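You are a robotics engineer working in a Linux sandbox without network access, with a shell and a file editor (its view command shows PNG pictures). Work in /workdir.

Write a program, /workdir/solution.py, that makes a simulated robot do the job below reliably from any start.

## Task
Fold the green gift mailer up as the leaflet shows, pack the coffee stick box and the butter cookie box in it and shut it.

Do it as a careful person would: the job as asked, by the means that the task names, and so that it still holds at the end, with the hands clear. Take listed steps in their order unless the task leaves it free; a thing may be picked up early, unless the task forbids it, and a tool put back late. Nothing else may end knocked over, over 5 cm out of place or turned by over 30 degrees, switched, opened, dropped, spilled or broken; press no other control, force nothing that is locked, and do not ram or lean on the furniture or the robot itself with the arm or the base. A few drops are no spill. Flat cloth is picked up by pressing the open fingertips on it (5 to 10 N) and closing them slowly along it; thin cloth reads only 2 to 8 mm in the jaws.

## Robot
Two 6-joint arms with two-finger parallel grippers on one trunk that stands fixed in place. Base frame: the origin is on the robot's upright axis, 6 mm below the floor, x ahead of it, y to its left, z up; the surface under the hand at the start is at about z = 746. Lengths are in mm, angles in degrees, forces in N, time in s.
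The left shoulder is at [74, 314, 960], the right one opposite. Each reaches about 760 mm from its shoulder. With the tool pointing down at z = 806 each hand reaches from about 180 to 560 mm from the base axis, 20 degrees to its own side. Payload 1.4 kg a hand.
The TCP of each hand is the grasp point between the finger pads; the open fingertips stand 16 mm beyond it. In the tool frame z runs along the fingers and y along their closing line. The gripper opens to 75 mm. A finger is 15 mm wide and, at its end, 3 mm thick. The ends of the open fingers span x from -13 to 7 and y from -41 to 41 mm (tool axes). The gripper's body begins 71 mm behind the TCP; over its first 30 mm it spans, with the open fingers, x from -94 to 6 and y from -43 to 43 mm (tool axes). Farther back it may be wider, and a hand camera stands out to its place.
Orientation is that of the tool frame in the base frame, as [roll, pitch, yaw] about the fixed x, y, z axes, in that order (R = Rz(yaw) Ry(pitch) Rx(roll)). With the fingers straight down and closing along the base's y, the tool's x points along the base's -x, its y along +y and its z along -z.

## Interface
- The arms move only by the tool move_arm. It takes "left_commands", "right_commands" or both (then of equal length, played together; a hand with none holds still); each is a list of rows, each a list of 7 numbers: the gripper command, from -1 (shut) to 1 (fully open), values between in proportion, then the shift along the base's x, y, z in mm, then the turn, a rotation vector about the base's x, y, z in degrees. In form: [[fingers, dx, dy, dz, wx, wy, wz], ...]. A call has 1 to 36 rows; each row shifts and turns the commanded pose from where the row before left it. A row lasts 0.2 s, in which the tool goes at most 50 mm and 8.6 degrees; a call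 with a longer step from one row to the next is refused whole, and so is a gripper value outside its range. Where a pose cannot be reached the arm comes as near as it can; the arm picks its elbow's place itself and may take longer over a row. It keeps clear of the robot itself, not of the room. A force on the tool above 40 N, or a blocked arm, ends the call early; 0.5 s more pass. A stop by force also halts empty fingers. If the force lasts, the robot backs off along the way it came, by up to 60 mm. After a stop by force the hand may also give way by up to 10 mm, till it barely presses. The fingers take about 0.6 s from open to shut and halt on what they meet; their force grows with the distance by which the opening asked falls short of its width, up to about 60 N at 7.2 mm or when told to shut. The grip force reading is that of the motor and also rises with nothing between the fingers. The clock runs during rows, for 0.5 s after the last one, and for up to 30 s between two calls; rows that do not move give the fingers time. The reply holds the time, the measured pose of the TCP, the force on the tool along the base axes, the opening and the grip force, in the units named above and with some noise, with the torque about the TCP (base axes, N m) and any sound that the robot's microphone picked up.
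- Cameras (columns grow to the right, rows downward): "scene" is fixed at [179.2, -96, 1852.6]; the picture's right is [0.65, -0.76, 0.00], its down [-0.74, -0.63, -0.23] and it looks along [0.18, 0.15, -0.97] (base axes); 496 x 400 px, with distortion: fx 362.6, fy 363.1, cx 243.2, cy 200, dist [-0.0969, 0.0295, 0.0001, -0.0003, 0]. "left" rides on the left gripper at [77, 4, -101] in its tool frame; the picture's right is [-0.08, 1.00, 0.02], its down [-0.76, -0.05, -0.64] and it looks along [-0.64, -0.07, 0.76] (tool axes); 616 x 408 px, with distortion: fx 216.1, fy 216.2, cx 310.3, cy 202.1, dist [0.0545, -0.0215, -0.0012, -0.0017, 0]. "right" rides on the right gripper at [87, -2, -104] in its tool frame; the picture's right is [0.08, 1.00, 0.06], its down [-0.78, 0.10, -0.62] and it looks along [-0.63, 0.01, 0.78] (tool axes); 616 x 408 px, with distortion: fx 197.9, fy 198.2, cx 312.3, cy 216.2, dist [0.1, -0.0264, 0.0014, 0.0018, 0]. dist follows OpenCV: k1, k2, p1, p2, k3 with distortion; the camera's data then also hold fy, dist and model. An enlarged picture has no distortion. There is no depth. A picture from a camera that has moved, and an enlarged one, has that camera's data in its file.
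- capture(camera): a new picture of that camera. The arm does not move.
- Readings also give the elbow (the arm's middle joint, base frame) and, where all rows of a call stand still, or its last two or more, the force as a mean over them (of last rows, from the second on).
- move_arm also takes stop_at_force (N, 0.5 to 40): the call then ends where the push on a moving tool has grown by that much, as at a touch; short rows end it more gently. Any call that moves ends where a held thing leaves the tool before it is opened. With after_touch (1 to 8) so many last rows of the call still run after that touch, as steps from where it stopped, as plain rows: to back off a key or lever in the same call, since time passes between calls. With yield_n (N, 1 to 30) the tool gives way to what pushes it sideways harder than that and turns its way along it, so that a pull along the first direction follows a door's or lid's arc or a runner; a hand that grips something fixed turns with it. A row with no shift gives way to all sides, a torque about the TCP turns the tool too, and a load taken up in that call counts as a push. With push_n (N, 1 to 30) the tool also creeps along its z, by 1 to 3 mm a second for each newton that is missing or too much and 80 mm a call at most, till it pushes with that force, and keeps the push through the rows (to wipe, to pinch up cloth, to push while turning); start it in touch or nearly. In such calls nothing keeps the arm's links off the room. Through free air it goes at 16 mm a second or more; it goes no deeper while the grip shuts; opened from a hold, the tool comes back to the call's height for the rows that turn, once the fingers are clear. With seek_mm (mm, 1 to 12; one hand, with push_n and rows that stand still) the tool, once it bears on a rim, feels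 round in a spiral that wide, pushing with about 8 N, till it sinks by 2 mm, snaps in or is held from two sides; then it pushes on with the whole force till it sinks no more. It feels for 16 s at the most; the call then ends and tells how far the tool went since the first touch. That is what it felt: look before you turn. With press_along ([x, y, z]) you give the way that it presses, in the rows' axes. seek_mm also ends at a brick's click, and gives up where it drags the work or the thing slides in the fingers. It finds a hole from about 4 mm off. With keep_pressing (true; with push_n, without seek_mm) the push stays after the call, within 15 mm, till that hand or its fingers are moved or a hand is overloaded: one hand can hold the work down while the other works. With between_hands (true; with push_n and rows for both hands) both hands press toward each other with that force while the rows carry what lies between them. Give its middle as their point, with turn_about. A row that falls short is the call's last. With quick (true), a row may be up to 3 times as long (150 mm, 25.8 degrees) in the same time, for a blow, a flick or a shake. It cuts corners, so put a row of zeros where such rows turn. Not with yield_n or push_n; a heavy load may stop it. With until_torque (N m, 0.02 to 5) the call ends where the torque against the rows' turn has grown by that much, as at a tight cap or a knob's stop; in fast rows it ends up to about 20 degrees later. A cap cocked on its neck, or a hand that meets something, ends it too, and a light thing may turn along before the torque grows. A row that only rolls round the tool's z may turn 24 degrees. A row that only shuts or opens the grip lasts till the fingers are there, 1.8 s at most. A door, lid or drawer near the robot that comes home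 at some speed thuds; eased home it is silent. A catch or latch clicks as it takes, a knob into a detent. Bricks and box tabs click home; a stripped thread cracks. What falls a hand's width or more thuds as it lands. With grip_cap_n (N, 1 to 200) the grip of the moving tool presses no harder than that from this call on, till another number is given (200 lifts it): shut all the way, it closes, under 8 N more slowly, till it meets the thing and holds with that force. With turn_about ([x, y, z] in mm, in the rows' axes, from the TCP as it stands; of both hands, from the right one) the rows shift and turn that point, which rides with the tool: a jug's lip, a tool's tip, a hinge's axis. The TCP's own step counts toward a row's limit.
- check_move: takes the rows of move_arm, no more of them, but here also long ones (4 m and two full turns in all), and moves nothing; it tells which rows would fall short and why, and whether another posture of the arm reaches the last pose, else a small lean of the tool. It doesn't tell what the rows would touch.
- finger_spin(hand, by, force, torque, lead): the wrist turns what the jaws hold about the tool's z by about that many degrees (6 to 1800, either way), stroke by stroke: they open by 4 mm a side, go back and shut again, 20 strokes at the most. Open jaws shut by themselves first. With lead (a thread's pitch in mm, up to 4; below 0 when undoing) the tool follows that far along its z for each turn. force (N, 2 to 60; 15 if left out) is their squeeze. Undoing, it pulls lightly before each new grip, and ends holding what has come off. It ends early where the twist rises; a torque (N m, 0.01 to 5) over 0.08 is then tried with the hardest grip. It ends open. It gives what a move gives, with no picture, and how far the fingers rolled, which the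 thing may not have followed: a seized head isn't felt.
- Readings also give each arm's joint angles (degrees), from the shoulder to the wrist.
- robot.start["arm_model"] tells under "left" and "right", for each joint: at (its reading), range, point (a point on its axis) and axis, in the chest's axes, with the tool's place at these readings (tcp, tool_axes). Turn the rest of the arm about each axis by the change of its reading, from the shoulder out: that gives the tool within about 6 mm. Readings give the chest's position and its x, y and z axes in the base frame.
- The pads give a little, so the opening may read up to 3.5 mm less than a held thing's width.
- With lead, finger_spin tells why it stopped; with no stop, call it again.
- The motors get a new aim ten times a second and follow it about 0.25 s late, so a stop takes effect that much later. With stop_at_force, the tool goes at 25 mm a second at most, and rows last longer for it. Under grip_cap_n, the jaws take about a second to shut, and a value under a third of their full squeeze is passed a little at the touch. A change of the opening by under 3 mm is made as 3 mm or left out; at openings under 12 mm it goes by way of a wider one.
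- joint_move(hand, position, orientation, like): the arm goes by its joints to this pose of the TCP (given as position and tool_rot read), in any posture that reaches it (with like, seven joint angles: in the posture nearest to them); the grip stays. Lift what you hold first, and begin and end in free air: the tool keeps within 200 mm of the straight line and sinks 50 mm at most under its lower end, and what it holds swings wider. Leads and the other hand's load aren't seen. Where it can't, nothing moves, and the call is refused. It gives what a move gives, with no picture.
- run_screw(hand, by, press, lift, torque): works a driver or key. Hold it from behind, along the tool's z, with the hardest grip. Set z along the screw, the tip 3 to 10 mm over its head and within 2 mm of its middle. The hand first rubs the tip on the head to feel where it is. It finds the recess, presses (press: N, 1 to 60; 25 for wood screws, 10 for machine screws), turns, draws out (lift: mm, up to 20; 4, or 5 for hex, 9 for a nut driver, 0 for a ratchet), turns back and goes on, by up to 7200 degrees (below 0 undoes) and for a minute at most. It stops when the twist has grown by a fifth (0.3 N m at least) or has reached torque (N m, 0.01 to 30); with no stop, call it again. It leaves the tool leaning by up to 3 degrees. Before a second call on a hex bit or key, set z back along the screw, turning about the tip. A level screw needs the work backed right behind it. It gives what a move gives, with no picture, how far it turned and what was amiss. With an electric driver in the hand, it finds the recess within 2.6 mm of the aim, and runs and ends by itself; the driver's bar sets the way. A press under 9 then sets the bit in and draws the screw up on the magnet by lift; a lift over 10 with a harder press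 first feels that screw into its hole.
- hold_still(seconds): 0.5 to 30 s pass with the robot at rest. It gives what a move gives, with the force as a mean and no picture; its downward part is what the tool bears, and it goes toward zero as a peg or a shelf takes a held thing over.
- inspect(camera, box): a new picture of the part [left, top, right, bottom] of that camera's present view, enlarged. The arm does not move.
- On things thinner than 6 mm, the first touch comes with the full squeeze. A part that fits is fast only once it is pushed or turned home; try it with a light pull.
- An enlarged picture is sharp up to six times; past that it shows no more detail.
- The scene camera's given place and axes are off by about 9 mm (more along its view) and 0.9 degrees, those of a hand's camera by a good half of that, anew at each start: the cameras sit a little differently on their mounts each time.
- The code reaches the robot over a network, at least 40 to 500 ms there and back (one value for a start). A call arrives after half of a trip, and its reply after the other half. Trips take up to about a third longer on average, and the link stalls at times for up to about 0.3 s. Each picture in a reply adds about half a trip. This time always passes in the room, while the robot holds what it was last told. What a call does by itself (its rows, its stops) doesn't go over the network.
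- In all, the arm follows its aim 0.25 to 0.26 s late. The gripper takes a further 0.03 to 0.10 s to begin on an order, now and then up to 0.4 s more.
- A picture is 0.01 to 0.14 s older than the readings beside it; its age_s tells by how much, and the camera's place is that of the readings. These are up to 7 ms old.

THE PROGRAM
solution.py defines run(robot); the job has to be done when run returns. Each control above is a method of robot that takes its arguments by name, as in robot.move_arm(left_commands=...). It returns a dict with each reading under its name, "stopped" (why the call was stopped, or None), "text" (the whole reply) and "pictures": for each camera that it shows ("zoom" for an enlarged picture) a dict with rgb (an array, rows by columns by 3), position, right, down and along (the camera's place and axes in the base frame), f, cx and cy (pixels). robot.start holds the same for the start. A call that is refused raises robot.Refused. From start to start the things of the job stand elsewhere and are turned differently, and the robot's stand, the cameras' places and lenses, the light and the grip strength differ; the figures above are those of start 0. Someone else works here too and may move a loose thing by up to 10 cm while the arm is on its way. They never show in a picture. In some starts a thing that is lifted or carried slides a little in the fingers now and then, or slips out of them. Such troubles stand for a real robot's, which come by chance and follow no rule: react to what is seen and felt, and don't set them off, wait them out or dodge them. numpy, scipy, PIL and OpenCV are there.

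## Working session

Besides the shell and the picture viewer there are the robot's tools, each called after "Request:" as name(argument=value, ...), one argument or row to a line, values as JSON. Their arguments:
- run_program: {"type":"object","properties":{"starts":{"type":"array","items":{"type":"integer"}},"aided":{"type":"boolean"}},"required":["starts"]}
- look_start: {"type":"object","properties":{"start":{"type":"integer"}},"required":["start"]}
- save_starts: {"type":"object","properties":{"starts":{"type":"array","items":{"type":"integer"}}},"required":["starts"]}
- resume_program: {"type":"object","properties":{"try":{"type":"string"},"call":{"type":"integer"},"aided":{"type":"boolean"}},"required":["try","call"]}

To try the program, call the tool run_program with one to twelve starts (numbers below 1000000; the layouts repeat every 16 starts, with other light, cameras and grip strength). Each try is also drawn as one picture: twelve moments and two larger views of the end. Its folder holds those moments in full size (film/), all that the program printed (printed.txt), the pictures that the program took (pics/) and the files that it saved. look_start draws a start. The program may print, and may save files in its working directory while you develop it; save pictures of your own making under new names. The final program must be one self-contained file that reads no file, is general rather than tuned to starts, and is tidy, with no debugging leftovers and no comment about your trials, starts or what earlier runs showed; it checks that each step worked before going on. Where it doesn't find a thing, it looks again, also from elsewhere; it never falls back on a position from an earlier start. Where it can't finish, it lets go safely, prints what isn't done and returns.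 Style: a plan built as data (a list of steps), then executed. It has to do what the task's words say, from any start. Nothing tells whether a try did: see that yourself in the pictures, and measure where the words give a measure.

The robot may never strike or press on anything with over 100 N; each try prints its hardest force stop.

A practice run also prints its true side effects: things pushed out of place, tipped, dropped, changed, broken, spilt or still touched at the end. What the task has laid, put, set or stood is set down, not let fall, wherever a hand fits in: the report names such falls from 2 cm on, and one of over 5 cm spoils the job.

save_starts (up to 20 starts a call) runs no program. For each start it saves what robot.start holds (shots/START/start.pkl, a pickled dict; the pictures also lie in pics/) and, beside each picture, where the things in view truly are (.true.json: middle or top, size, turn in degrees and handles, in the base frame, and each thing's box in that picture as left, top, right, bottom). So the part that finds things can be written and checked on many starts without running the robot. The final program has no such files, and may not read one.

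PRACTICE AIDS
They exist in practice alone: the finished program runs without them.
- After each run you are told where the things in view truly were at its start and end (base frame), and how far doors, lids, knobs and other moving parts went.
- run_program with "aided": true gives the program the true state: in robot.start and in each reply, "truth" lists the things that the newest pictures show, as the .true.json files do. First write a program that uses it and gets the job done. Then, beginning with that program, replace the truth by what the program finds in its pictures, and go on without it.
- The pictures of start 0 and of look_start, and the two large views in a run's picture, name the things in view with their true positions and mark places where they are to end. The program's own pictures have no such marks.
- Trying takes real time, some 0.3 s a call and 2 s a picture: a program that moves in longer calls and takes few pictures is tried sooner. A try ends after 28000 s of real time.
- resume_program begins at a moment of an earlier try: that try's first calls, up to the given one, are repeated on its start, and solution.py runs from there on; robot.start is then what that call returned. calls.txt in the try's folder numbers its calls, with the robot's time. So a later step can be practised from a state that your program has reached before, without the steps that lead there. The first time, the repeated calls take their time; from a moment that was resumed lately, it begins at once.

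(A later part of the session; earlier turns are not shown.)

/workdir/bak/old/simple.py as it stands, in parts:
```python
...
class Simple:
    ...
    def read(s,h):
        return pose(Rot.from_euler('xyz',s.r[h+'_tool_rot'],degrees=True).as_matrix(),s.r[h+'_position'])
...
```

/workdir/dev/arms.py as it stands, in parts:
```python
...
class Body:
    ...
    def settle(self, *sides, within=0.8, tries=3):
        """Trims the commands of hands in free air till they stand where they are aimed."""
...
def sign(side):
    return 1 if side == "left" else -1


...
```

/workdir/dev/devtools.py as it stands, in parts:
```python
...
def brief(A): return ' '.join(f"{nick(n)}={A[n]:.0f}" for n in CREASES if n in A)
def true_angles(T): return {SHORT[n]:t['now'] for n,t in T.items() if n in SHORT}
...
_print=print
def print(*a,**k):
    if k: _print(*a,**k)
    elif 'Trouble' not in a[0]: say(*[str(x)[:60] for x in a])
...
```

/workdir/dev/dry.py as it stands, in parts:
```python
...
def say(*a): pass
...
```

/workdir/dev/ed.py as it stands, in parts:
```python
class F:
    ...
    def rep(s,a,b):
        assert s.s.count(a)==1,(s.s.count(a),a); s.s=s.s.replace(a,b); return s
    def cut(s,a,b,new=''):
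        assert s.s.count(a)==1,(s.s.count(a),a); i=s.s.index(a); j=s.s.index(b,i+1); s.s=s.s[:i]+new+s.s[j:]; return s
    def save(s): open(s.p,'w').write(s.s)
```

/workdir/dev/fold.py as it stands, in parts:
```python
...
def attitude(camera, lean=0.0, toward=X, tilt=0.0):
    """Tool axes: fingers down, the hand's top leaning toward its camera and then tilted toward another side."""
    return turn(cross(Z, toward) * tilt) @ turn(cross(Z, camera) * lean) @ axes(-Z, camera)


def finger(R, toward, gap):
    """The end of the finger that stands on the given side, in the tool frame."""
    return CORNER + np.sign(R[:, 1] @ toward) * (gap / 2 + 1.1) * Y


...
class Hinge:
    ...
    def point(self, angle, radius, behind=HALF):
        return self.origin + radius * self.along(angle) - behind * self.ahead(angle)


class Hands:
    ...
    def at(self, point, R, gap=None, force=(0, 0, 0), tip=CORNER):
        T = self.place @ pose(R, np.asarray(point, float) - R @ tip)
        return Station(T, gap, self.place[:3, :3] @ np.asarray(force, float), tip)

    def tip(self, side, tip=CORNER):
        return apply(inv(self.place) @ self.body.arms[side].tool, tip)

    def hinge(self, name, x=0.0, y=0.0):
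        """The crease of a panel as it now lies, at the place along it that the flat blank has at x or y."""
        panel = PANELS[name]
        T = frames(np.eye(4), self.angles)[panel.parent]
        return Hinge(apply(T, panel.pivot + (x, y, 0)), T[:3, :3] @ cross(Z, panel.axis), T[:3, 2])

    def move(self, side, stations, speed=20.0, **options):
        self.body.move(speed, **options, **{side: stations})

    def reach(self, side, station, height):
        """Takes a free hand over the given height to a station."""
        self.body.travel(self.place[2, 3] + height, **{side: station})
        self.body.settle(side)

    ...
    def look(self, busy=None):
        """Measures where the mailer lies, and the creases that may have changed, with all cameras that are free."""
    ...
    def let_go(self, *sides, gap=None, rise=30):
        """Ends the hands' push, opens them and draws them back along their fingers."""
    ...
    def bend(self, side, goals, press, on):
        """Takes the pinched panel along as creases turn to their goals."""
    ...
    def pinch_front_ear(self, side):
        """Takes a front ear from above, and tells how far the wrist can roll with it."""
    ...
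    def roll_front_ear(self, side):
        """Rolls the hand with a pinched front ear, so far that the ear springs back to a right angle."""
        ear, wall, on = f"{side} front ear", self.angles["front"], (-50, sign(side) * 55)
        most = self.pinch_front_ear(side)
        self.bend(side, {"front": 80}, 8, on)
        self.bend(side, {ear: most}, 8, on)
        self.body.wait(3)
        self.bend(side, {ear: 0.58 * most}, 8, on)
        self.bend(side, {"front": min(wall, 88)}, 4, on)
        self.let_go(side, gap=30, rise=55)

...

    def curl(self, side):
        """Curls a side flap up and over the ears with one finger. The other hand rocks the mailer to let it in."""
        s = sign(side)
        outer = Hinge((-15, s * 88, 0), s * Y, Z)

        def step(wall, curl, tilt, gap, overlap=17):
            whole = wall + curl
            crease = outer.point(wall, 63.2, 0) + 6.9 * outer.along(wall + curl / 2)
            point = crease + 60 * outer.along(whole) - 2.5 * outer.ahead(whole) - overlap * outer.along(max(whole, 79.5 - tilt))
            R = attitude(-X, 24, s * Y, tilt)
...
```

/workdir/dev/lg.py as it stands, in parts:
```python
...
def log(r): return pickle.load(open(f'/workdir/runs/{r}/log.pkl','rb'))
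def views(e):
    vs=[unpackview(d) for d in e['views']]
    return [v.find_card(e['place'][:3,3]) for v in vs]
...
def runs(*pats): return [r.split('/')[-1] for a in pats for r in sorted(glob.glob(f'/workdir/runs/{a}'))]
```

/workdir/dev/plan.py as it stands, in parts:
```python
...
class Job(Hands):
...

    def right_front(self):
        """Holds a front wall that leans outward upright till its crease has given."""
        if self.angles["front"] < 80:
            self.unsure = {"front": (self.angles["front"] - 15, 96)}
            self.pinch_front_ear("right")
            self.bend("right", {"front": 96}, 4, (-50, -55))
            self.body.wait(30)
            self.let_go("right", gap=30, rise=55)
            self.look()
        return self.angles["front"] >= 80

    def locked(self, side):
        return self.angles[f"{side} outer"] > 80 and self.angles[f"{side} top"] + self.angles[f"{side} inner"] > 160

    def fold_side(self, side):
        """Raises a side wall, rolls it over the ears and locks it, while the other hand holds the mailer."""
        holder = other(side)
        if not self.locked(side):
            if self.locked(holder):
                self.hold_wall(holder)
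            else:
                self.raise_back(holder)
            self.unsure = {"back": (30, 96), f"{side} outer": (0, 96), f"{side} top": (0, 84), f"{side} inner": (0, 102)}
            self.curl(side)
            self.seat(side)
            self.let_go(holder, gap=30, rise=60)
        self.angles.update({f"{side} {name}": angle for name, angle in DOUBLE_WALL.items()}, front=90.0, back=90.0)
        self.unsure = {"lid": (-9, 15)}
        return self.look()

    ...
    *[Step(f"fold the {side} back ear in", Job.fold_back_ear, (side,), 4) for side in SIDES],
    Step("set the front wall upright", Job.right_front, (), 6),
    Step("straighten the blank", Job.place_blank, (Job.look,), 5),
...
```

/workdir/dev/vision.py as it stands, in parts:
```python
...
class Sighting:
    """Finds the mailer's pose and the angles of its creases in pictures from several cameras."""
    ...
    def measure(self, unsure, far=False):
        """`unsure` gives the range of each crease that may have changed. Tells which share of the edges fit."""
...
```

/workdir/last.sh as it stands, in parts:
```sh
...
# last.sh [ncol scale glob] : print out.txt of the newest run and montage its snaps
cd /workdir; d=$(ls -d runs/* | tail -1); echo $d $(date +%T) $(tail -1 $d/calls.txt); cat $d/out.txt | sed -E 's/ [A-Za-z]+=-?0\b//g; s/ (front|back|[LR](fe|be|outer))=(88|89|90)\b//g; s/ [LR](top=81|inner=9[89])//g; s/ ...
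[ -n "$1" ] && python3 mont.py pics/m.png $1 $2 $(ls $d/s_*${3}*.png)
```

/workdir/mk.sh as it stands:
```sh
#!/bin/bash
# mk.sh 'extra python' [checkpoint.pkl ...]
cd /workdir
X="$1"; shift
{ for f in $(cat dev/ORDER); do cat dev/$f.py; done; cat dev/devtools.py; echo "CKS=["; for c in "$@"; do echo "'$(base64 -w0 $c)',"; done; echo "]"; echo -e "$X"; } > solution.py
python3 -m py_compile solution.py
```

View /workdir/pics/m.png

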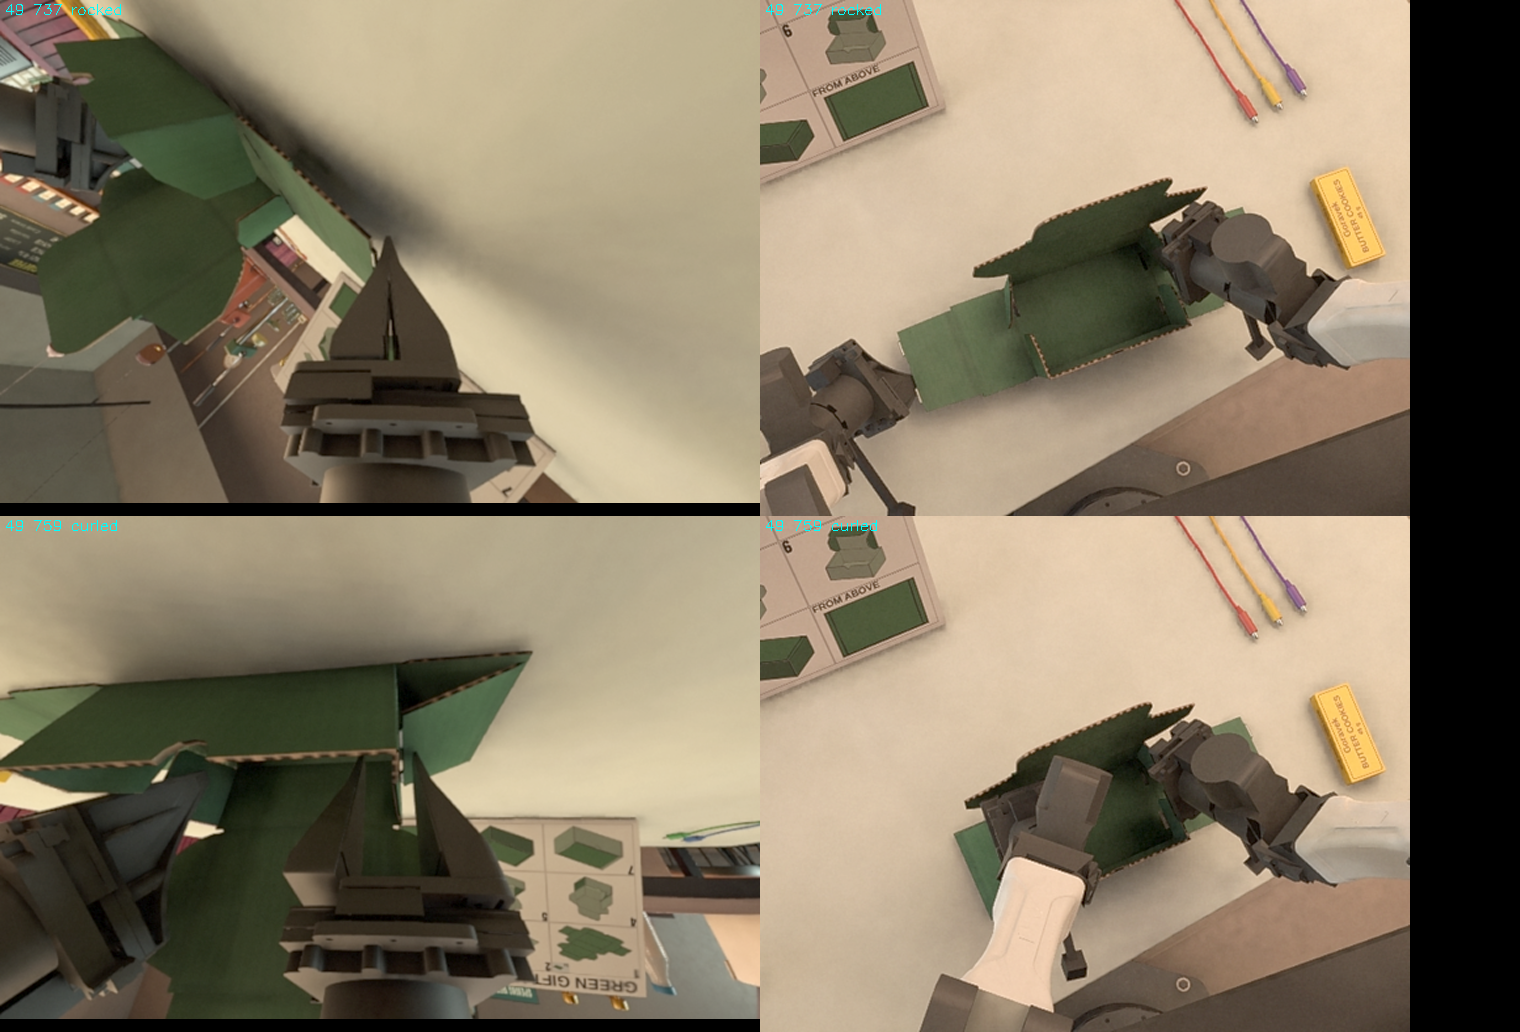

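```bash
cd /workdir && for s in 49 62 53; do echo == $s; grep -m1 -B1 -A21 'PEEK rocked' runs/050_start$s/out.txt | sed -E 's/  +/ /g; s/\[ /[/g; s/ \]/]/g' | cut -c1-120 | head -14; done; ls runs/051_start49 runs/051_start49/film; diff <(sed -n '/def curl/,/def seat/p' bak/dev_050/fold.py) <(sed -n '/def curl/,/def seat/p' dev/fold.py)
```

```text
== 49
[707] fol [-15. 203. 11.3] [4. 2.9 2.6] 0.69 0.0
[709] PEEK rocked moved [1.4 -2.8 10. 0.5] tilt 6 Router=6
[712] fol [-15. 195.1 33.3] [3.8 4. -0.6] 0.53 0.0
[714] fol [-15. 180.3 56.6] [2.9 2.8 2.9] 1.15 0.0
[715] fol [-15. 163.8 73.1] [1.3 -1. 5.4] 1.38 13.8
[716] fol [-15. 144.9 86.2] [0.6 0.3 2.8] 1.14 45.4
[717] fol [-15. 123.9 94.2] [0.1 -0.5 4.6] 1.35 74.2
[718] fol [-15. 102.2 96.7] [-0.4 -0.3 3.5] 1.68 74.2
[719] fol [-15. 81.2 94.1] [-2.8 1.8 -0.9] 2.42 74.2
[720] fol [-15. 62.4 86.7] [-2.6 7.9 -4.4] 2.86 74.2
[721] fol [-15. 52.5 81.1] [-2.5 11. -6.9] 2.8 65.9
[722] fol [-15. 44.6 77.9] [-1.5 10.4 -5.3] 2.01 51.2
[723] fol [-15. 42. 69.1] [-0.3 8.2 0.4] 1.5 51.2
[724] fol [-15. 41.3 58.9] [0.4 4.6 5.4] 1.73 48.1
== 62
[601] fol [-15. 203. 11.3] [-0.5 0.9 -1.1] 0.69 0.0
[603] PEEK rocked moved [2.9 -2.7 10. 0.2] tilt 6 Router=6
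[606] fol [-15. 195.1 33.3] [-1.3 -0. -1.5] 1.1 0.0
[608] fol [-15. 180.3 56.6] [-2.5 -2. -0.] 1.54 0.0
[609] fol [-15. 163.8 73.1] [-2.3 -4.1 0.3] 1.55 13.9
[610] fol [-15. 144.9 86.2] [-2.6 -2.5 -1.4] 1.16 46.1
[611] fol [-15. 123.9 94.2] [-3.5 -1.6 -1.4] 0.92 74.0
[612] fol [-15. 102.2 96.7] [-3.1 -0.5 -1.1] 0.62 74.0
[613] fol [-15. 81.2 94.1] [-3.6 0.1 -1.9] 0.43 74.0
[614] fol [-15. 62.4 86.7] [-1.9 4.2 -3.8] 0.06 73.8
[615] fol [-15. 52.5 81.1] [-1.4 6.9 -3.6] -0.29 65.9
[616] fol [-15. 44.6 77.9] [-0.1 8.3 -4.6] -0.58 50.4
[617] fol [-15. 42. 69.1] [2.1 4.5 1.9] -0.73 50.4
[618] fol [-15. 41.3 58.9] [16.3 12. 7.6] -0.28 50.0
== 53
[685] fol [-15. 203. 11.3] [1.4 1.9 -0.2] 0.69 0.0
[687] PEEK rocked moved [2.1 -3.5 10. 0.9] tilt 6 Router=6
[690] fol [-15. 195.1 33.3] [1.8 2.8 -2.9] 1.01 0.0
[692] fol [-15. 180.3 56.6] [1.8 -1.1 -0.4] 1.9 0.0
[693] fol [-15. 163.8 73.1] [0.9 -4. 2.5] 2.04 14.0
[694] fol [-15. 144.9 86.2] [-0.5 -2.3 0.5] 1.52 45.8
[695] fol [-15. 123.9 94.2] [-1.3 -0.2 1.3] 1.3 74.3
[696] fol [-15. 102.2 96.7] [-1.7 -0.6 -1.6] 1.53 74.3
[697] fol [-15. 81.2 94.1] [-2.2 0.2 -2.4] 1.28 74.3
[698] fol [-15. 62.4 86.7] [-1.4 4. -1.2] 0.77 74.2
[699] fol [-15. 52.5 81.1] [-0.5 6.6 -2.3] 1.07 66.2
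[700] fol [-15. 44.6 77.9] [0.3 3.8 -2.7] 1.0 51.2
[701] fol [-15. 42. 69.1] [1.1 1.3 -0.6] 0.7 51.4
[702] fol [-15. 41.3 58.9] [1.5 -0.1 1.5] 0.74 48.2
runs/051_start49:
calls.txt
ck_526.pkl
ck_564.pkl
ck_601.pkl
ck_621.pkl
ck_640.pkl
ck_659.pkl
ck_677.pkl
ck_771.pkl
ck_811.pkl
ck_851.pkl
film
film.png
log.pkl
out.txt
pics
printed.txt
solution.py

runs/051_start49/film:
00_0s.png
01_46s.png
02_84s.png
03_142s.png
04_227s.png
05_319s.png
06_496s.png
07_644s.png
08_798s.png
09_1013s.png
10_1187s.png
11_1432s.png
21,23c21,23
<                 for wall, curl in (rest + ((80, 75) - rest) * k for k in (0, *np.linspace(0.1, 1, 8)))]
<         path += [step(*row) for row in ((85, 80, 40, 66, 21), (90, 80, 35, 51, 20), (90, 92, 25, 50, 19), (90, 105, 15, 49, 18),
<                                         (90, 120, 5, 46, 17), (90, 135, 0, 40, 16), (90, 150, 0, 32, 15))]
---
>                 for wall, curl in (rest + ((80, 68) - rest) * k for k in (0, *np.linspace(0.1, 1, 8)))]
>         path += [step(*row) for row in ((85, 66, 40, 68, 21), (90, 66, 40, 56, 21), (90, 78, 35, 51, 20), (90, 92, 25, 50, 19),
>                                         (90, 105, 15, 49, 18), (90, 120, 5, 46, 17), (90, 135, 0, 40, 16), (90, 150, 0, 32, 15))]
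28c28,29
<         self.move(holder, [level, self.pinching(holder, self.angles, 10, on)], 10)
---
>         self.holding[holder] = self.pinching(holder, self.angles, 12, on)
>         self.move(holder, [level, self.holding[holder]], 10)
```

```bash
cd /workdir; for r in runs/04[5-9]_start* runs/050_start*; do l=$(grep -m1 -B6 'PEEK rocked' $r/out.txt 2>/dev/null | grep LOOK | tail -1 | sed -E 's/  +/ /g; s/.*\] back/back/'); c=$(grep -m1 'PEEK curled' $r/out.txt | sed -E 's/  +/ /g; s/.*tilt//'); [ -n "$l" ] && echo "${r#runs/} $l => $c"; done; grep -E 'LOOK|PEEK over' runs/051_start49/out.txt | sed -E 's/  +/ /g' | cut -c1-170 | head -12
```

```text
049_start0 back 86/87 lid 1/0 =>  0 Lbe=93 Louter=90 Ltop=99 Linner=54 Rfe=95 Rbe=75
049_start12 back 87/88 lid 2/0 =>  0 Lfe=90 Lbe=94 Louter=90 Ltop=98 Linner=46 Rfe=94 Rbe=74
049_start3 back 86/87 lid 1/0 =>  0 Lbe=94 Louter=90 Ltop=98 Linner=44
049_start34 back 86/87 lid 2/-0 =>  0 Lbe=94 Louter=90 Ltop=98 Linner=48 Rbe=73
049_start9 back 86/88 lid 2/0 =>  0 Lbe=93 Louter=90 Ltop=99 Linner=48
050_start49 back 86/87 lid 1/0 =>  0 Lfe=89 Lbe=93 Louter=89 Ltop=50 Linner=99
050_start52 back 86/87 lid 2/0 => 
050_start53 back 87/87 lid 0/0 =>  0 Lbe=90 Louter=90 Ltop=95 Linner=50
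050_start54 back 87/88 lid 1/-1 =>  0 Lbe=93 Louter=90 Ltop=99 Linner=48
050_start55 back 87/87 lid 1/0 =>  0 Lbe=93 Louter=90 Ltop=99 Linner=43
050_start59 [606] LOOK 0.72 moved [-0.5 0.3 -0.3] err [-0.8 -0.4 -1. -0.5] tilt 1 back 87/87 lid 1/0 =>  0 Lbe=93 Louter=90 Ltop=99 Linner=49 Rfe=95 Rbe=73
050_start62 [594] LOOK 0.67 moved [ 0.1 1.4 -0.1] err [-0.3 -0.2 -1. -0.1] tilt 1 back 86/87 lid 1/-0 =>  0 Lbe=102 Louter=71 Ltop=96 Linner=8 Rfe=95 Rbe=74
[551] PEEK over moved [-0.2 -0.5 0. 0.1] tilt 0 Lfe=90 Lbe=156
[563] LOOK 0.87 moved [ 0.1 -0.4 -0. ] err [ 0.3 0.2 0. -0.1] Lfe 97/90! Lbe 91/92
[588] PEEK over moved [-0.3 -0.4 0. 0.1] tilt 0 Lfe=90 Rbe=158
[600] LOOK 0.88 moved [ 0.4 -0.5 -0. ] err [ 0.7 -0.1 0. -0.1] Lfe 96/90! Rbe 92/92
[620] LOOK 0.89 moved [6.5 0.3 0.8] err [ 0.9 -0.3 0. -0.2] front 80/80 Lfe 96/90!
[639] LOOK 0.9 moved [ 3.2 -0.2 0.7] err [ 0.7 0.1 0. -0.3] front 80/80 Lfe 96/90!
[658] LOOK 0.9 moved [4.4 0.5 0.3] err [ 0.7 -0.7 0. -0.1] front 80/80 Lfe 96/90!
[663] LOOK 0.91 moved [-0.7 0.8 0.1] err [-0.1 0.1 0. -0. ] Lfe 96/90!
[676] LOOK 0.89 moved [-2.2 3.4 0.3] err [ 0.1 0.3 0. -0.1] Lfe 96/90!
[693] LOOK 0.86 moved [0.5 1.7 0.1] err [ 0.6 1.2 0. -0. ] back 26/26 lid 0/0 Lbe 90/nan
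[710] LOOK 0.87 moved [ 0. -1.7 0.7] err [ 0.2 -0.5 0. -0.1] back 59/59 lid 0/0 Lfe 96/90! Rbe 74/nan
[729] LOOK 0.84 moved [-0.2 1.4 -0.4] err [-0.3 0.7 0. -0.2] back 86/87 lid 1/0 Lbe 76/nan
```

```bash
cd /workdir && cat dev/lg.py dev/ed.py && cat > /tmp/g1.py <<'E'
exec(open('/workdir/dev/lg.py').read())
import glob
for r in sorted(sum([glob.glob('/workdir/runs/'+a) for a in sys.argv[1:]],[])):
    r=r.split('/')[-1]
    try: L=log(r)
    except Exception as ex: continue
    o=[]
    for e in L:
        if e['tag']=='rocked':
            A=true_angles(e['truth']); o.append(brief({k:v for k,v in A.items() if 'ear' in k or k in('front','back')}))
    if o: _print(r,' | '.join(o[:2]))
E
python3 /tmp/g1.py '049*' '050*' '051*'
```

```text
# helpers for run logs
exec(open('/workdir/dev/off.py').read())
_say=say; exec(open('/workdir/dev/devtools.py').read()); say=print=_print
def log(r): return pickle.load(open(f'/workdir/runs/{r}/log.pkl','rb'))
def views(e):
    vs=[unpackview(d) for d in e['views']]
    return [v.find_card(e['place'][:3,3]) for v in vs]
def bright(im): return np.ascontiguousarray((255*(im/255)**0.7).astype('uint8'))
def sheet(ims,n,w=400,out='/workdir/pics/m.png',labels=None,h=None):
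    h=h or int(w*0.68); T=[]
    for k,im in enumerate(ims):
        s=min(w/im.shape[1],h/im.shape[0]); t=np.zeros((h,w,3),'uint8'); r=cv2.resize(im,None,fx=s,fy=s,interpolation=cv2.INTER_AREA if s<1 else cv2.INTER_CUBIC)[:h,:w]; t[:r.shape[0],:r.shape[1]]=r
        if labels: cv2.putText(t,str(labels[k]),(4,14),0,0.5,(0,255,255),1)
        T.append(t)
    T+=[T[0]*0]*(-len(T)%n)
    cv2.imwrite(out,np.vstack([np.hstack(T[i:i+n]) for i in range(0,len(T),n)])[...,::-1])
def truebox(e,name):
    t=e['truth'].get(name); return t and e['corr']@pose(turn(Z*t['yaw']),t['centre'])
import glob
def ck(r,step):
    for f in sorted(glob.glob(f'/workdir/runs/{r}/ck_*.pkl'),key=lambda f:int(f.split('_')[-1][:-4])):
        d=pickle.loads(zlib.decompress(open(f,'rb').read()))
        if step in d['step']: return unplain(d['job'])
def runs(*pats): return [r.split('/')[-1] for a in pats for r in sorted(glob.glob(f'/workdir/runs/{a}'))]
class F:
    def __init__(s,n): s.p=f'/workdir/dev/{n}.py'; s.s=open(s.p).read()
    def rep(s,a,b):
        assert s.s.count(a)==1,(s.s.count(a),a); s.s=s.s.replace(a,b); return s
    def cut(s,a,b,new=''):
        assert s.s.count(a)==1,(s.s.count(a),a); i=s.s.index(a); j=s.s.index(b,i+1); s.s=s.s[:i]+new+s.s[j:]; return s
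    def save(s): open(s.p,'w').write(s.s)
049_start0 front=86 back=86 Rfe=90 Rbe=71 | front=88 back=87 Lfe=90 Lbe=90
049_start12 front=86 back=88 Rfe=92 Rbe=71 | front=88 back=89 Lfe=90 Lbe=90
049_start3 front=85 back=86 Rfe=91 Rbe=71
049_start34 front=85 back=87 Rfe=91 Rbe=72 | front=88 back=88 Lfe=90 Lbe=90
049_start9 front=88 back=88 Rfe=89 Rbe=71 | front=88 back=88 Lfe=90 Lbe=90
050_start49 front=74 back=87 Rfe=91 Rbe=70
050_start52 front=83 back=87 Rfe=91 Rbe=70
050_start53 front=83 back=87 Rfe=90 Rbe=70 | front=88 back=88 Lfe=90 Lbe=90
050_start54 front=86 back=87 Rfe=90 Rbe=71 | front=88 back=88 Lfe=90 Lbe=90
050_start55 front=86 back=86 Rfe=90 Rbe=70 | front=87 back=87 Lfe=90 Lbe=90
050_start59 front=86 back=87 Rfe=88 Rbe=69 | front=88 back=88 Lfe=90 Lbe=90
050_start62 front=85 back=88 Rfe=89 Rbe=70
051_start49 front=80 back=87 Rfe=91 Rbe=71 | back=88 Lfe=88 Lbe=91 Rfe=92 Rbe=72
```

```bash
cd /workdir && cat > /tmp/g2.py <<'E'
exec(open('/workdir/dev/lg.py').read())
for r in runs(*sys.argv[1:]):
    try: L=log(r)
    except Exception as ex: continue
    o=[];last=None
    for e in L:
        if e['tag']=='look': last=e
        if e['tag']=='rocked' and len(o)<2:
            s='right' if last['angles']['left outer']>80 else 'left'
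            g=Sighting(views(last),last['more'][0],last['more'][1]); g.measure({s+' back ear':(60,108)})
            o.append((s,round(g.angles[s+' back ear'])))
    if o: print(r,o)
E
python3 /tmp/g2.py '049*' '050*' '051*'
```

```text
049_start0 [('left', 80), ('right', 81)]
049_start12 [('left', 79), ('right', 83)]
049_start3 [('left', 80)]
049_start34 [('left', 80), ('right', 83)]
049_start9 [('left', 82), ('right', 79)]
050_start49 [('left', 80)]
050_start52 [('left', 79)]
050_start53 [('left', 83), ('right', 78)]
050_start54 [('left', 80), ('right', 82)]
050_start55 [('left', 81), ('right', 79)]
050_start59 [('left', 80), ('right', 84)]
050_start62 [('left', 81)]
051_start49 [('left', 71), ('left', 94)]
```

```bash
cd /workdir && cat > /tmp/e1.py <<'E'
exec(open('/workdir/dev/ed.py').read())
f=F('fold')
f.rep('''    def curl(self, side):
''','''    def square_ear(self, side):
        """Pushes a back ear in over the floor, where its lower edge does not hold the side flap down."""
        ear, R = self.hinge(f"{side} back ear", x=54 + 33), attitude(-X, 24, sign(side) * Y, 25)
        before, square = (self.at(ear.point(angle, 36), R, 0, tip=finger(R, -sign(side) * Y, 2.2)) for angle in (40, 90))
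        self.reach(side, before, 90)
        self.move(side, [square], 8)
        self.body.settle(side, within=1.5)
        say('  squared', self.tip(side))
        self.move(side, [before])

    def curl(self, side):
''')
f.rep('''        ear, wall, on = f"{side} front ear", self.angles["front"], (-50, sign(side) * 55)
''','''        ear, on = f"{side} front ear", (-50, sign(side) * 55)
''')
f.rep('''{"front": min(wall, 88)}''','''{"front": 91}''')
f.save()
p=F('plan')
p.cut('''    def right_front(self):''','''    def locked(''','''    def right_front(self):
        """Draws a front wall that leans outward upright by its ear."""
        if self.angles["front"] < 83:
            self.unsure = {"front": (self.angles["front"] - 15, 96)}
            self.pinch_front_ear("right")
            self.bend("right", {"front": 96}, 4, (-50, -55))
            self.let_go("right", gap=30, rise=55)
            self.look()
        return self.angles["front"] >= 78

''')
p.rep('''            self.curl(side)
''','''            if self.angles[f"{side} outer"] < 15:
                self.square_ear(side)
            self.curl(side)
''')
p.rep('Job.right_front, (), 6)','Job.right_front, (), 3)')
p.save()
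E
python3 /tmp/e1.py; cat dr.sh; sed -n 1,123p dev/dry.py | cut -c1-220 | tail -62
```

```text
#!/bin/bash
# dr.sh "stages" poseA poseB ...
cd /workdir; S=$1; shift; i=0
for p in "$@"; do OMP_NUM_THREADS=1 OPENBLAS_NUM_THREADS=1 python3 dev/dry.py $p $S > /tmp/dr$i.txt 2>&1 & i=$((i+1)); done; wait
for k in $(seq 0 $((i-1))); do cat /tmp/dr$k.txt; done
Body.play=fake_play; Body.wait=lambda s,t:None
def say(*a): pass
peek=keep=record=anchor=judge=judge_box=say
def fake_look(self,busy=None):
    free=[s for s in SIDES if s!=busy and s not in self.holding and s not in self.pinched]
    if free: self.aside(*free)
    self.angles.update(NEXT); self.unsure={}; return True
Hands.look=fake_look; Job.see_carton=lambda s,c:None; Body.view=lambda *a:None; Carton.match=lambda s,v,p:(p,1); Job.check_load=lambda s:None
def tolerant(f):
    def g(self,*a,**k):
        try: return f(self,*a,**k)
        except Trouble as e:
            if 'missed' not in str(e): raise
    return g
Hands.pinch=tolerant(Hands.pinch)
_seat=Hands.seat
def seat(self,side):
    global FLOOR
    FLOOR=9; self.body.arms[side].opening=9
    try: _seat(self,side)
    except Trouble: self.body.clicks=2; _seat(self,side)
    pass; FLOOR=0; return True
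Hands.seat=seat; FLOOR=0
def start(x,y=0,h=0,z=745):
    global JOB
    class R: start=layout(0)[0]
    JOB=Job(R); JOB.place=JOB.goal=pose(turn(Z*h),(x,y,z))
    for c,s in zip(JOB.cartons.values(),(1,-1)): c.place=pose(turn(Z*20),(390,y+s*340,z+8))
    JOB.best=pose(p=(max(x,392),0,z)); JOB.table=t=object.__new__(Table); t.shape=(320,520); t.room=np.full(t.shape,99,np.float32)
    return JOB
LIM=dict(far=10,joint=3,elbow=25,base=3,hands=12,cmd=10,table=10,card=3,own=-1)
SKIP=()
def dry(name,f,*a,skip=(),all=False,**nxt):
    global SKIP,NEXT
    NEXT={k.replace('_',' '):v for k,v in nxt.items()}; SKIP=(*skip,*NEXT); MIN.clear()
    try: f(*a)
    except Trouble as e: print('TROUBLE',e)
    out='; '.join(f'{k} {v:.0f} ({i})' for k,(v,i) in MIN.items() if all or v<LIM[k])
    if out: print(f'  {name}:',out)
def whole(p,only):
    j=start(*p); print(p)
    def go(name,*a,after={},**k):
        if not only or name in only: dry(name,*a,**k)
        else:
            j.angles.update({n.replace('_',' '):v for n,v in k.items() if n!='skip'})
        j.angles.update(after)
    for s in SIDES: go('bp',j.pry_back_ear,s,**{s+'_back_ear':15})
    go('front',j.pry_front,front=20); go('front',j.fold_front,front=88,left_front_ear=-34,right_front_ear=-34)
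    for s in SIDES:
        for a in (40,89): go('fe',j.fold_front_ear,s,skip=('front',),**{s+'_front_ear':a})
    for s in SIDES: go('be',j.fold_back_ear,s,**{s+'_back_ear':90})
    j.angles['front']=74; go('fe',j.right_front,front=86)
    j.place=slid(j.place,-12,0,0); go('slide',j.place_blank,fake_look); j.place=j.goal
    for s in SIDES: go('side',j.fold_side,s,skip=[f'{s} outer','left back ear','right back ear'],after={'back':90,'front':90,**{f'{s} {n}':a for n,a in DOUBLE_WALL.items()}})
    go('tray',j.place_tray,1,skip=('right outer','right front ear','right back ear'))
    for n in j.cartons: go('pack',j.pack,n)
    for s in SIDES: go('wing',j.fold_wing,s,skip=('lid',),**{s+'_wing':91})
    R=('right outer','right front ear','right back ear')
    go('shut',j.fold_tuck,tuck=42,skip=R); go('shut',j.shut,lid=90,tuck=88,skip=R); go('shut',j.withdraw,skip=R)
if __name__=='__main__':
    for a in sys.argv[1:]:
        if a[0].isdigit(): whole(eval(a),[b for b in sys.argv[1:] if not b[0].isdigit()])
```

```bash
cd /workdir && time ./dr.sh "fe side" 392,0,0 362,20,6 && ./mk.sh 'MAX_TROUBLE=4;MAX_TRY={"side wall":2}' && cp -r dev bak/dev_052
```

```text
(392, 0, 0)
  side: card 0 (l:reach/square_ear fing-left wing)
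  side: card 0 (l:hold_wall/fold_side rail-lid)
(362, 20, 6)
  fe: base 2 (l:bend/roll_front_ear)
  side: card 0 (l:reach/square_ear fing-left wing)
  side: hands 5 (r:follow/curl); card 0 (l:hold_wall/fold_side rail-lid)
real	0m8.909s
user	0m17.376s
sys	0m0.111s
```

```bash
cd /workdir && cat > /tmp/e1.py <<'E'
exec(open('/workdir/dev/ed.py').read())
f=F('fold')
f.cut('''        ear, R = self.hinge(f"{side} back ear", x=54 + 33)''','''        self.reach(side, before, 90)''','''        s, ear = sign(side), self.hinge(f"{side} back ear", x=54 + 30)
        R = attitude(-X, 24, s * Y, 25)
        before, square = (self.at(ear.point(90, 42) + s * out * Y, R, 0, tip=finger(R, -s * Y, 2.2)) for out in (30, 0))
''')
f.save()
E
python3 /tmp/e1.py; ./dr.sh "side" 392,0,0 362,20,6 && ./mk.sh 'MAX_TROUBLE=4;MAX_TRY={"side wall":2}' && cp dev/* bak/dev_052/ 2>/dev/null; echo ok
```

```text
(392, 0, 0)
  side: card 0 (l:square_ear/fold_side rail-left wing)
  side: card 0 (l:hold_wall/fold_side rail-lid)
(362, 20, 6)
  side: card 0 (l:square_ear/fold_side rail-left wing)
  side: hands 5 (r:follow/curl); card 0 (l:hold_wall/fold_side rail-lid)
ok
```

```bash
cd /workdir && sed -i 's/R = attitude(-X, 24, s \* Y, 25)/R = attitude(-X, 40, s * Y, 25)/' dev/fold.py; ./dr.sh "side" 392,0,0 362,20,6; grep -n -A12 'def hand_pieces' dev/*.py | cut -c1-200; sed -n 18,60p dev/dry.py | cut -c1-200
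```

```text
(392, 0, 0)
  side: card 0 (l:pinch/seat fing-left front ear)
  side: card 0 (l:hold_wall/fold_side rail-lid)
(362, 20, 6)
  side: card 0 (l:pinch/seat fing-left front ear)
  side: hands 5 (r:follow/curl); card 0 (l:hold_wall/fold_side rail-lid)
dev/vision.py:88:def hand_pieces(opening):
dev/vision.py-89-    """The hand as convex pieces, each given by its corners in the tool frame."""
dev/vision.py-90-    pieces = [block((-93, 7), (-40, 40), (-86, -62)), block((-72, -15), (-29, 29), (-180, -86))]
dev/vision.py-91-    for s in (1, -1):
dev/vision.py-92-        def level(z, x, thickness):
dev/vision.py-93-            return block((x, 7), (s * opening / 2, s * (opening / 2 + thickness)), (z,))
dev/vision.py-94-
dev/vision.py-95-        pieces.append(np.vstack([level(16, -5.5, 2.4), level(-10, -28, 7)]))
dev/vision.py-96-        pieces.append(np.vstack([level(-10, -28, 7), level(-45, -65, 20), level(-52, -65, 23)]))
dev/vision.py-97-        pieces.append(np.vstack([level(-45, -65, 20), level(-53, -92, 23), level(-66, -92, 23)]))
dev/vision.py-98-    return pieces
dev/vision.py-99-
dev/vision.py-100-
    return _C[g]
MIN={}
def tube(a,b,r):
    d=unit(b-a); u=unit(cross(d,(.1,.2,1))); w=cross(d,u); n=int(np.linalg.norm(b-a)/12)+2
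    t=np.radians(np.arange(0,360,30))[:,None]
    return (a+(b-a)*np.linspace(0,1,n)[:,None,None]+r*(np.cos(t)*u+np.sin(t)*w)).reshape(-1,3)
def armcloud(a,T,q):
    P,N=cloud(a.opening); _,p,D=a.chain.forward(q); o=sign(a.side)*D[4]; w=p[4]-o*((p[4]-p[3])@o)
    E=np.vstack([tube(w,w+86*o,31),tube(p[3]-D[3]*35,p[3]+D[3]*35,35),tube(p[2],p[3],35)])
    return np.vstack([apply(T,P),E]),np.r_[N,['wrist']*len(E)],np.r_[P[:,2]<-12,[True]*len(E)]
def low(k,v,info=''):
    if k not in MIN or v<MIN[k][0]: MIN[k]=(v,info)
def panel_dist(P,name,T):
    p=apply(inv(T),P); pn=PANELS[name]
    return np.hypot(np.maximum((p@pn.outward.T-pn.limit).max(1),0),np.maximum(np.abs(p[:,2])-1.5,0))
import inspect as _i
def caller():
    F=[sys._getframe(2)]
    while F[-1].f_back and len(F)<7: F.append(F[-1].f_back)
    return '/'.join([f.f_code.co_name for f in F if f.f_code.co_name not in('go','move','play','travel','g','push','whole','dry','<module>','<lambda>')][:2])
def fake_play(self,paths,most=None,**o):
    who=caller()
    for k in range(max(map(len,paths.values()))):
        for side,path in paths.items():
            a=self.arms[side]; a.station=path[min(k,len(path)-1)]
            a.sent,a.q=a.order_for(a.station,a.q); a.reading=a.chain.forward(a.q)[0]; a.opening=max(a.station.gap,FLOOR)
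            miss=np.linalg.norm(twist_between(a.reading,a.aim)); tag=f'{side[0]}:{who}'
            qs=a.chain.solve(a.sent,a.q)[0]; m=np.minimum(np.minimum(a.q,qs)-a.chain.low,a.chain.high-np.maximum(a.q,qs))
            low('joint',m.min()-miss,f'{tag} j{m.argmin()}'); low('elbow',a.q[2],tag)
            W,N,up=armcloud(a,a.reading,a.q)
            if JOB.load and JOB.load[0].side==side:
                c,G=JOB.load; B=apply(a.reading@inv(G),surf(c.corners(c.place))); W,N,up=np.vstack([W,B]),np.r_[N,['load']*len(B)],np.r_[up,[False]*len(B)]
            C=armcloud(a,a.sent,qs)[0]; low('far',JOB.place[0,3]+290-(W[:,0]-0.3*(W[:,2]-750)).max(),tag)
            for Q in (W,C): low('base',np.maximum(Q[:,0]-170,Q[:,2]-860).min(),tag)
            b=self.arms[other(side)]; Wb=armcloud(b,b.reading,b.q)[0]; Cb=apply(b.sent@inv(b.reading),Wb)
            if np.linalg.norm(a.reading[:3,3]-b.reading[:3,3])<400:
                low('hands',cKDTree(Wb).query(W,distance_upper_bound=30)[0].min(),tag); low('cmd',cKDTree(Cb).query(C,distance_upper_bound=30)[0].min(),tag)
            i=W[up,2].argmin(); low('table',W[up,2][i]-JOB.place[2,3],f'{tag} {N[up][i]}')
            F=frames(JOB.place,JOB.angles)
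            for n in CREASES:
                if any(JOB.angles.get(x,0)>3 for x in ancestors(n)):
                    moving=any(x in SKIP for x in ancestors(n))
                    if moving and not who.startswith('reach'): continue
```

```bash
cd /workdir && ./mk.sh 'MAX_TROUBLE=4;MAX_TRY={"side wall":2}' && cp dev/*.py bak/dev_052/
```

```text
(no output)
```

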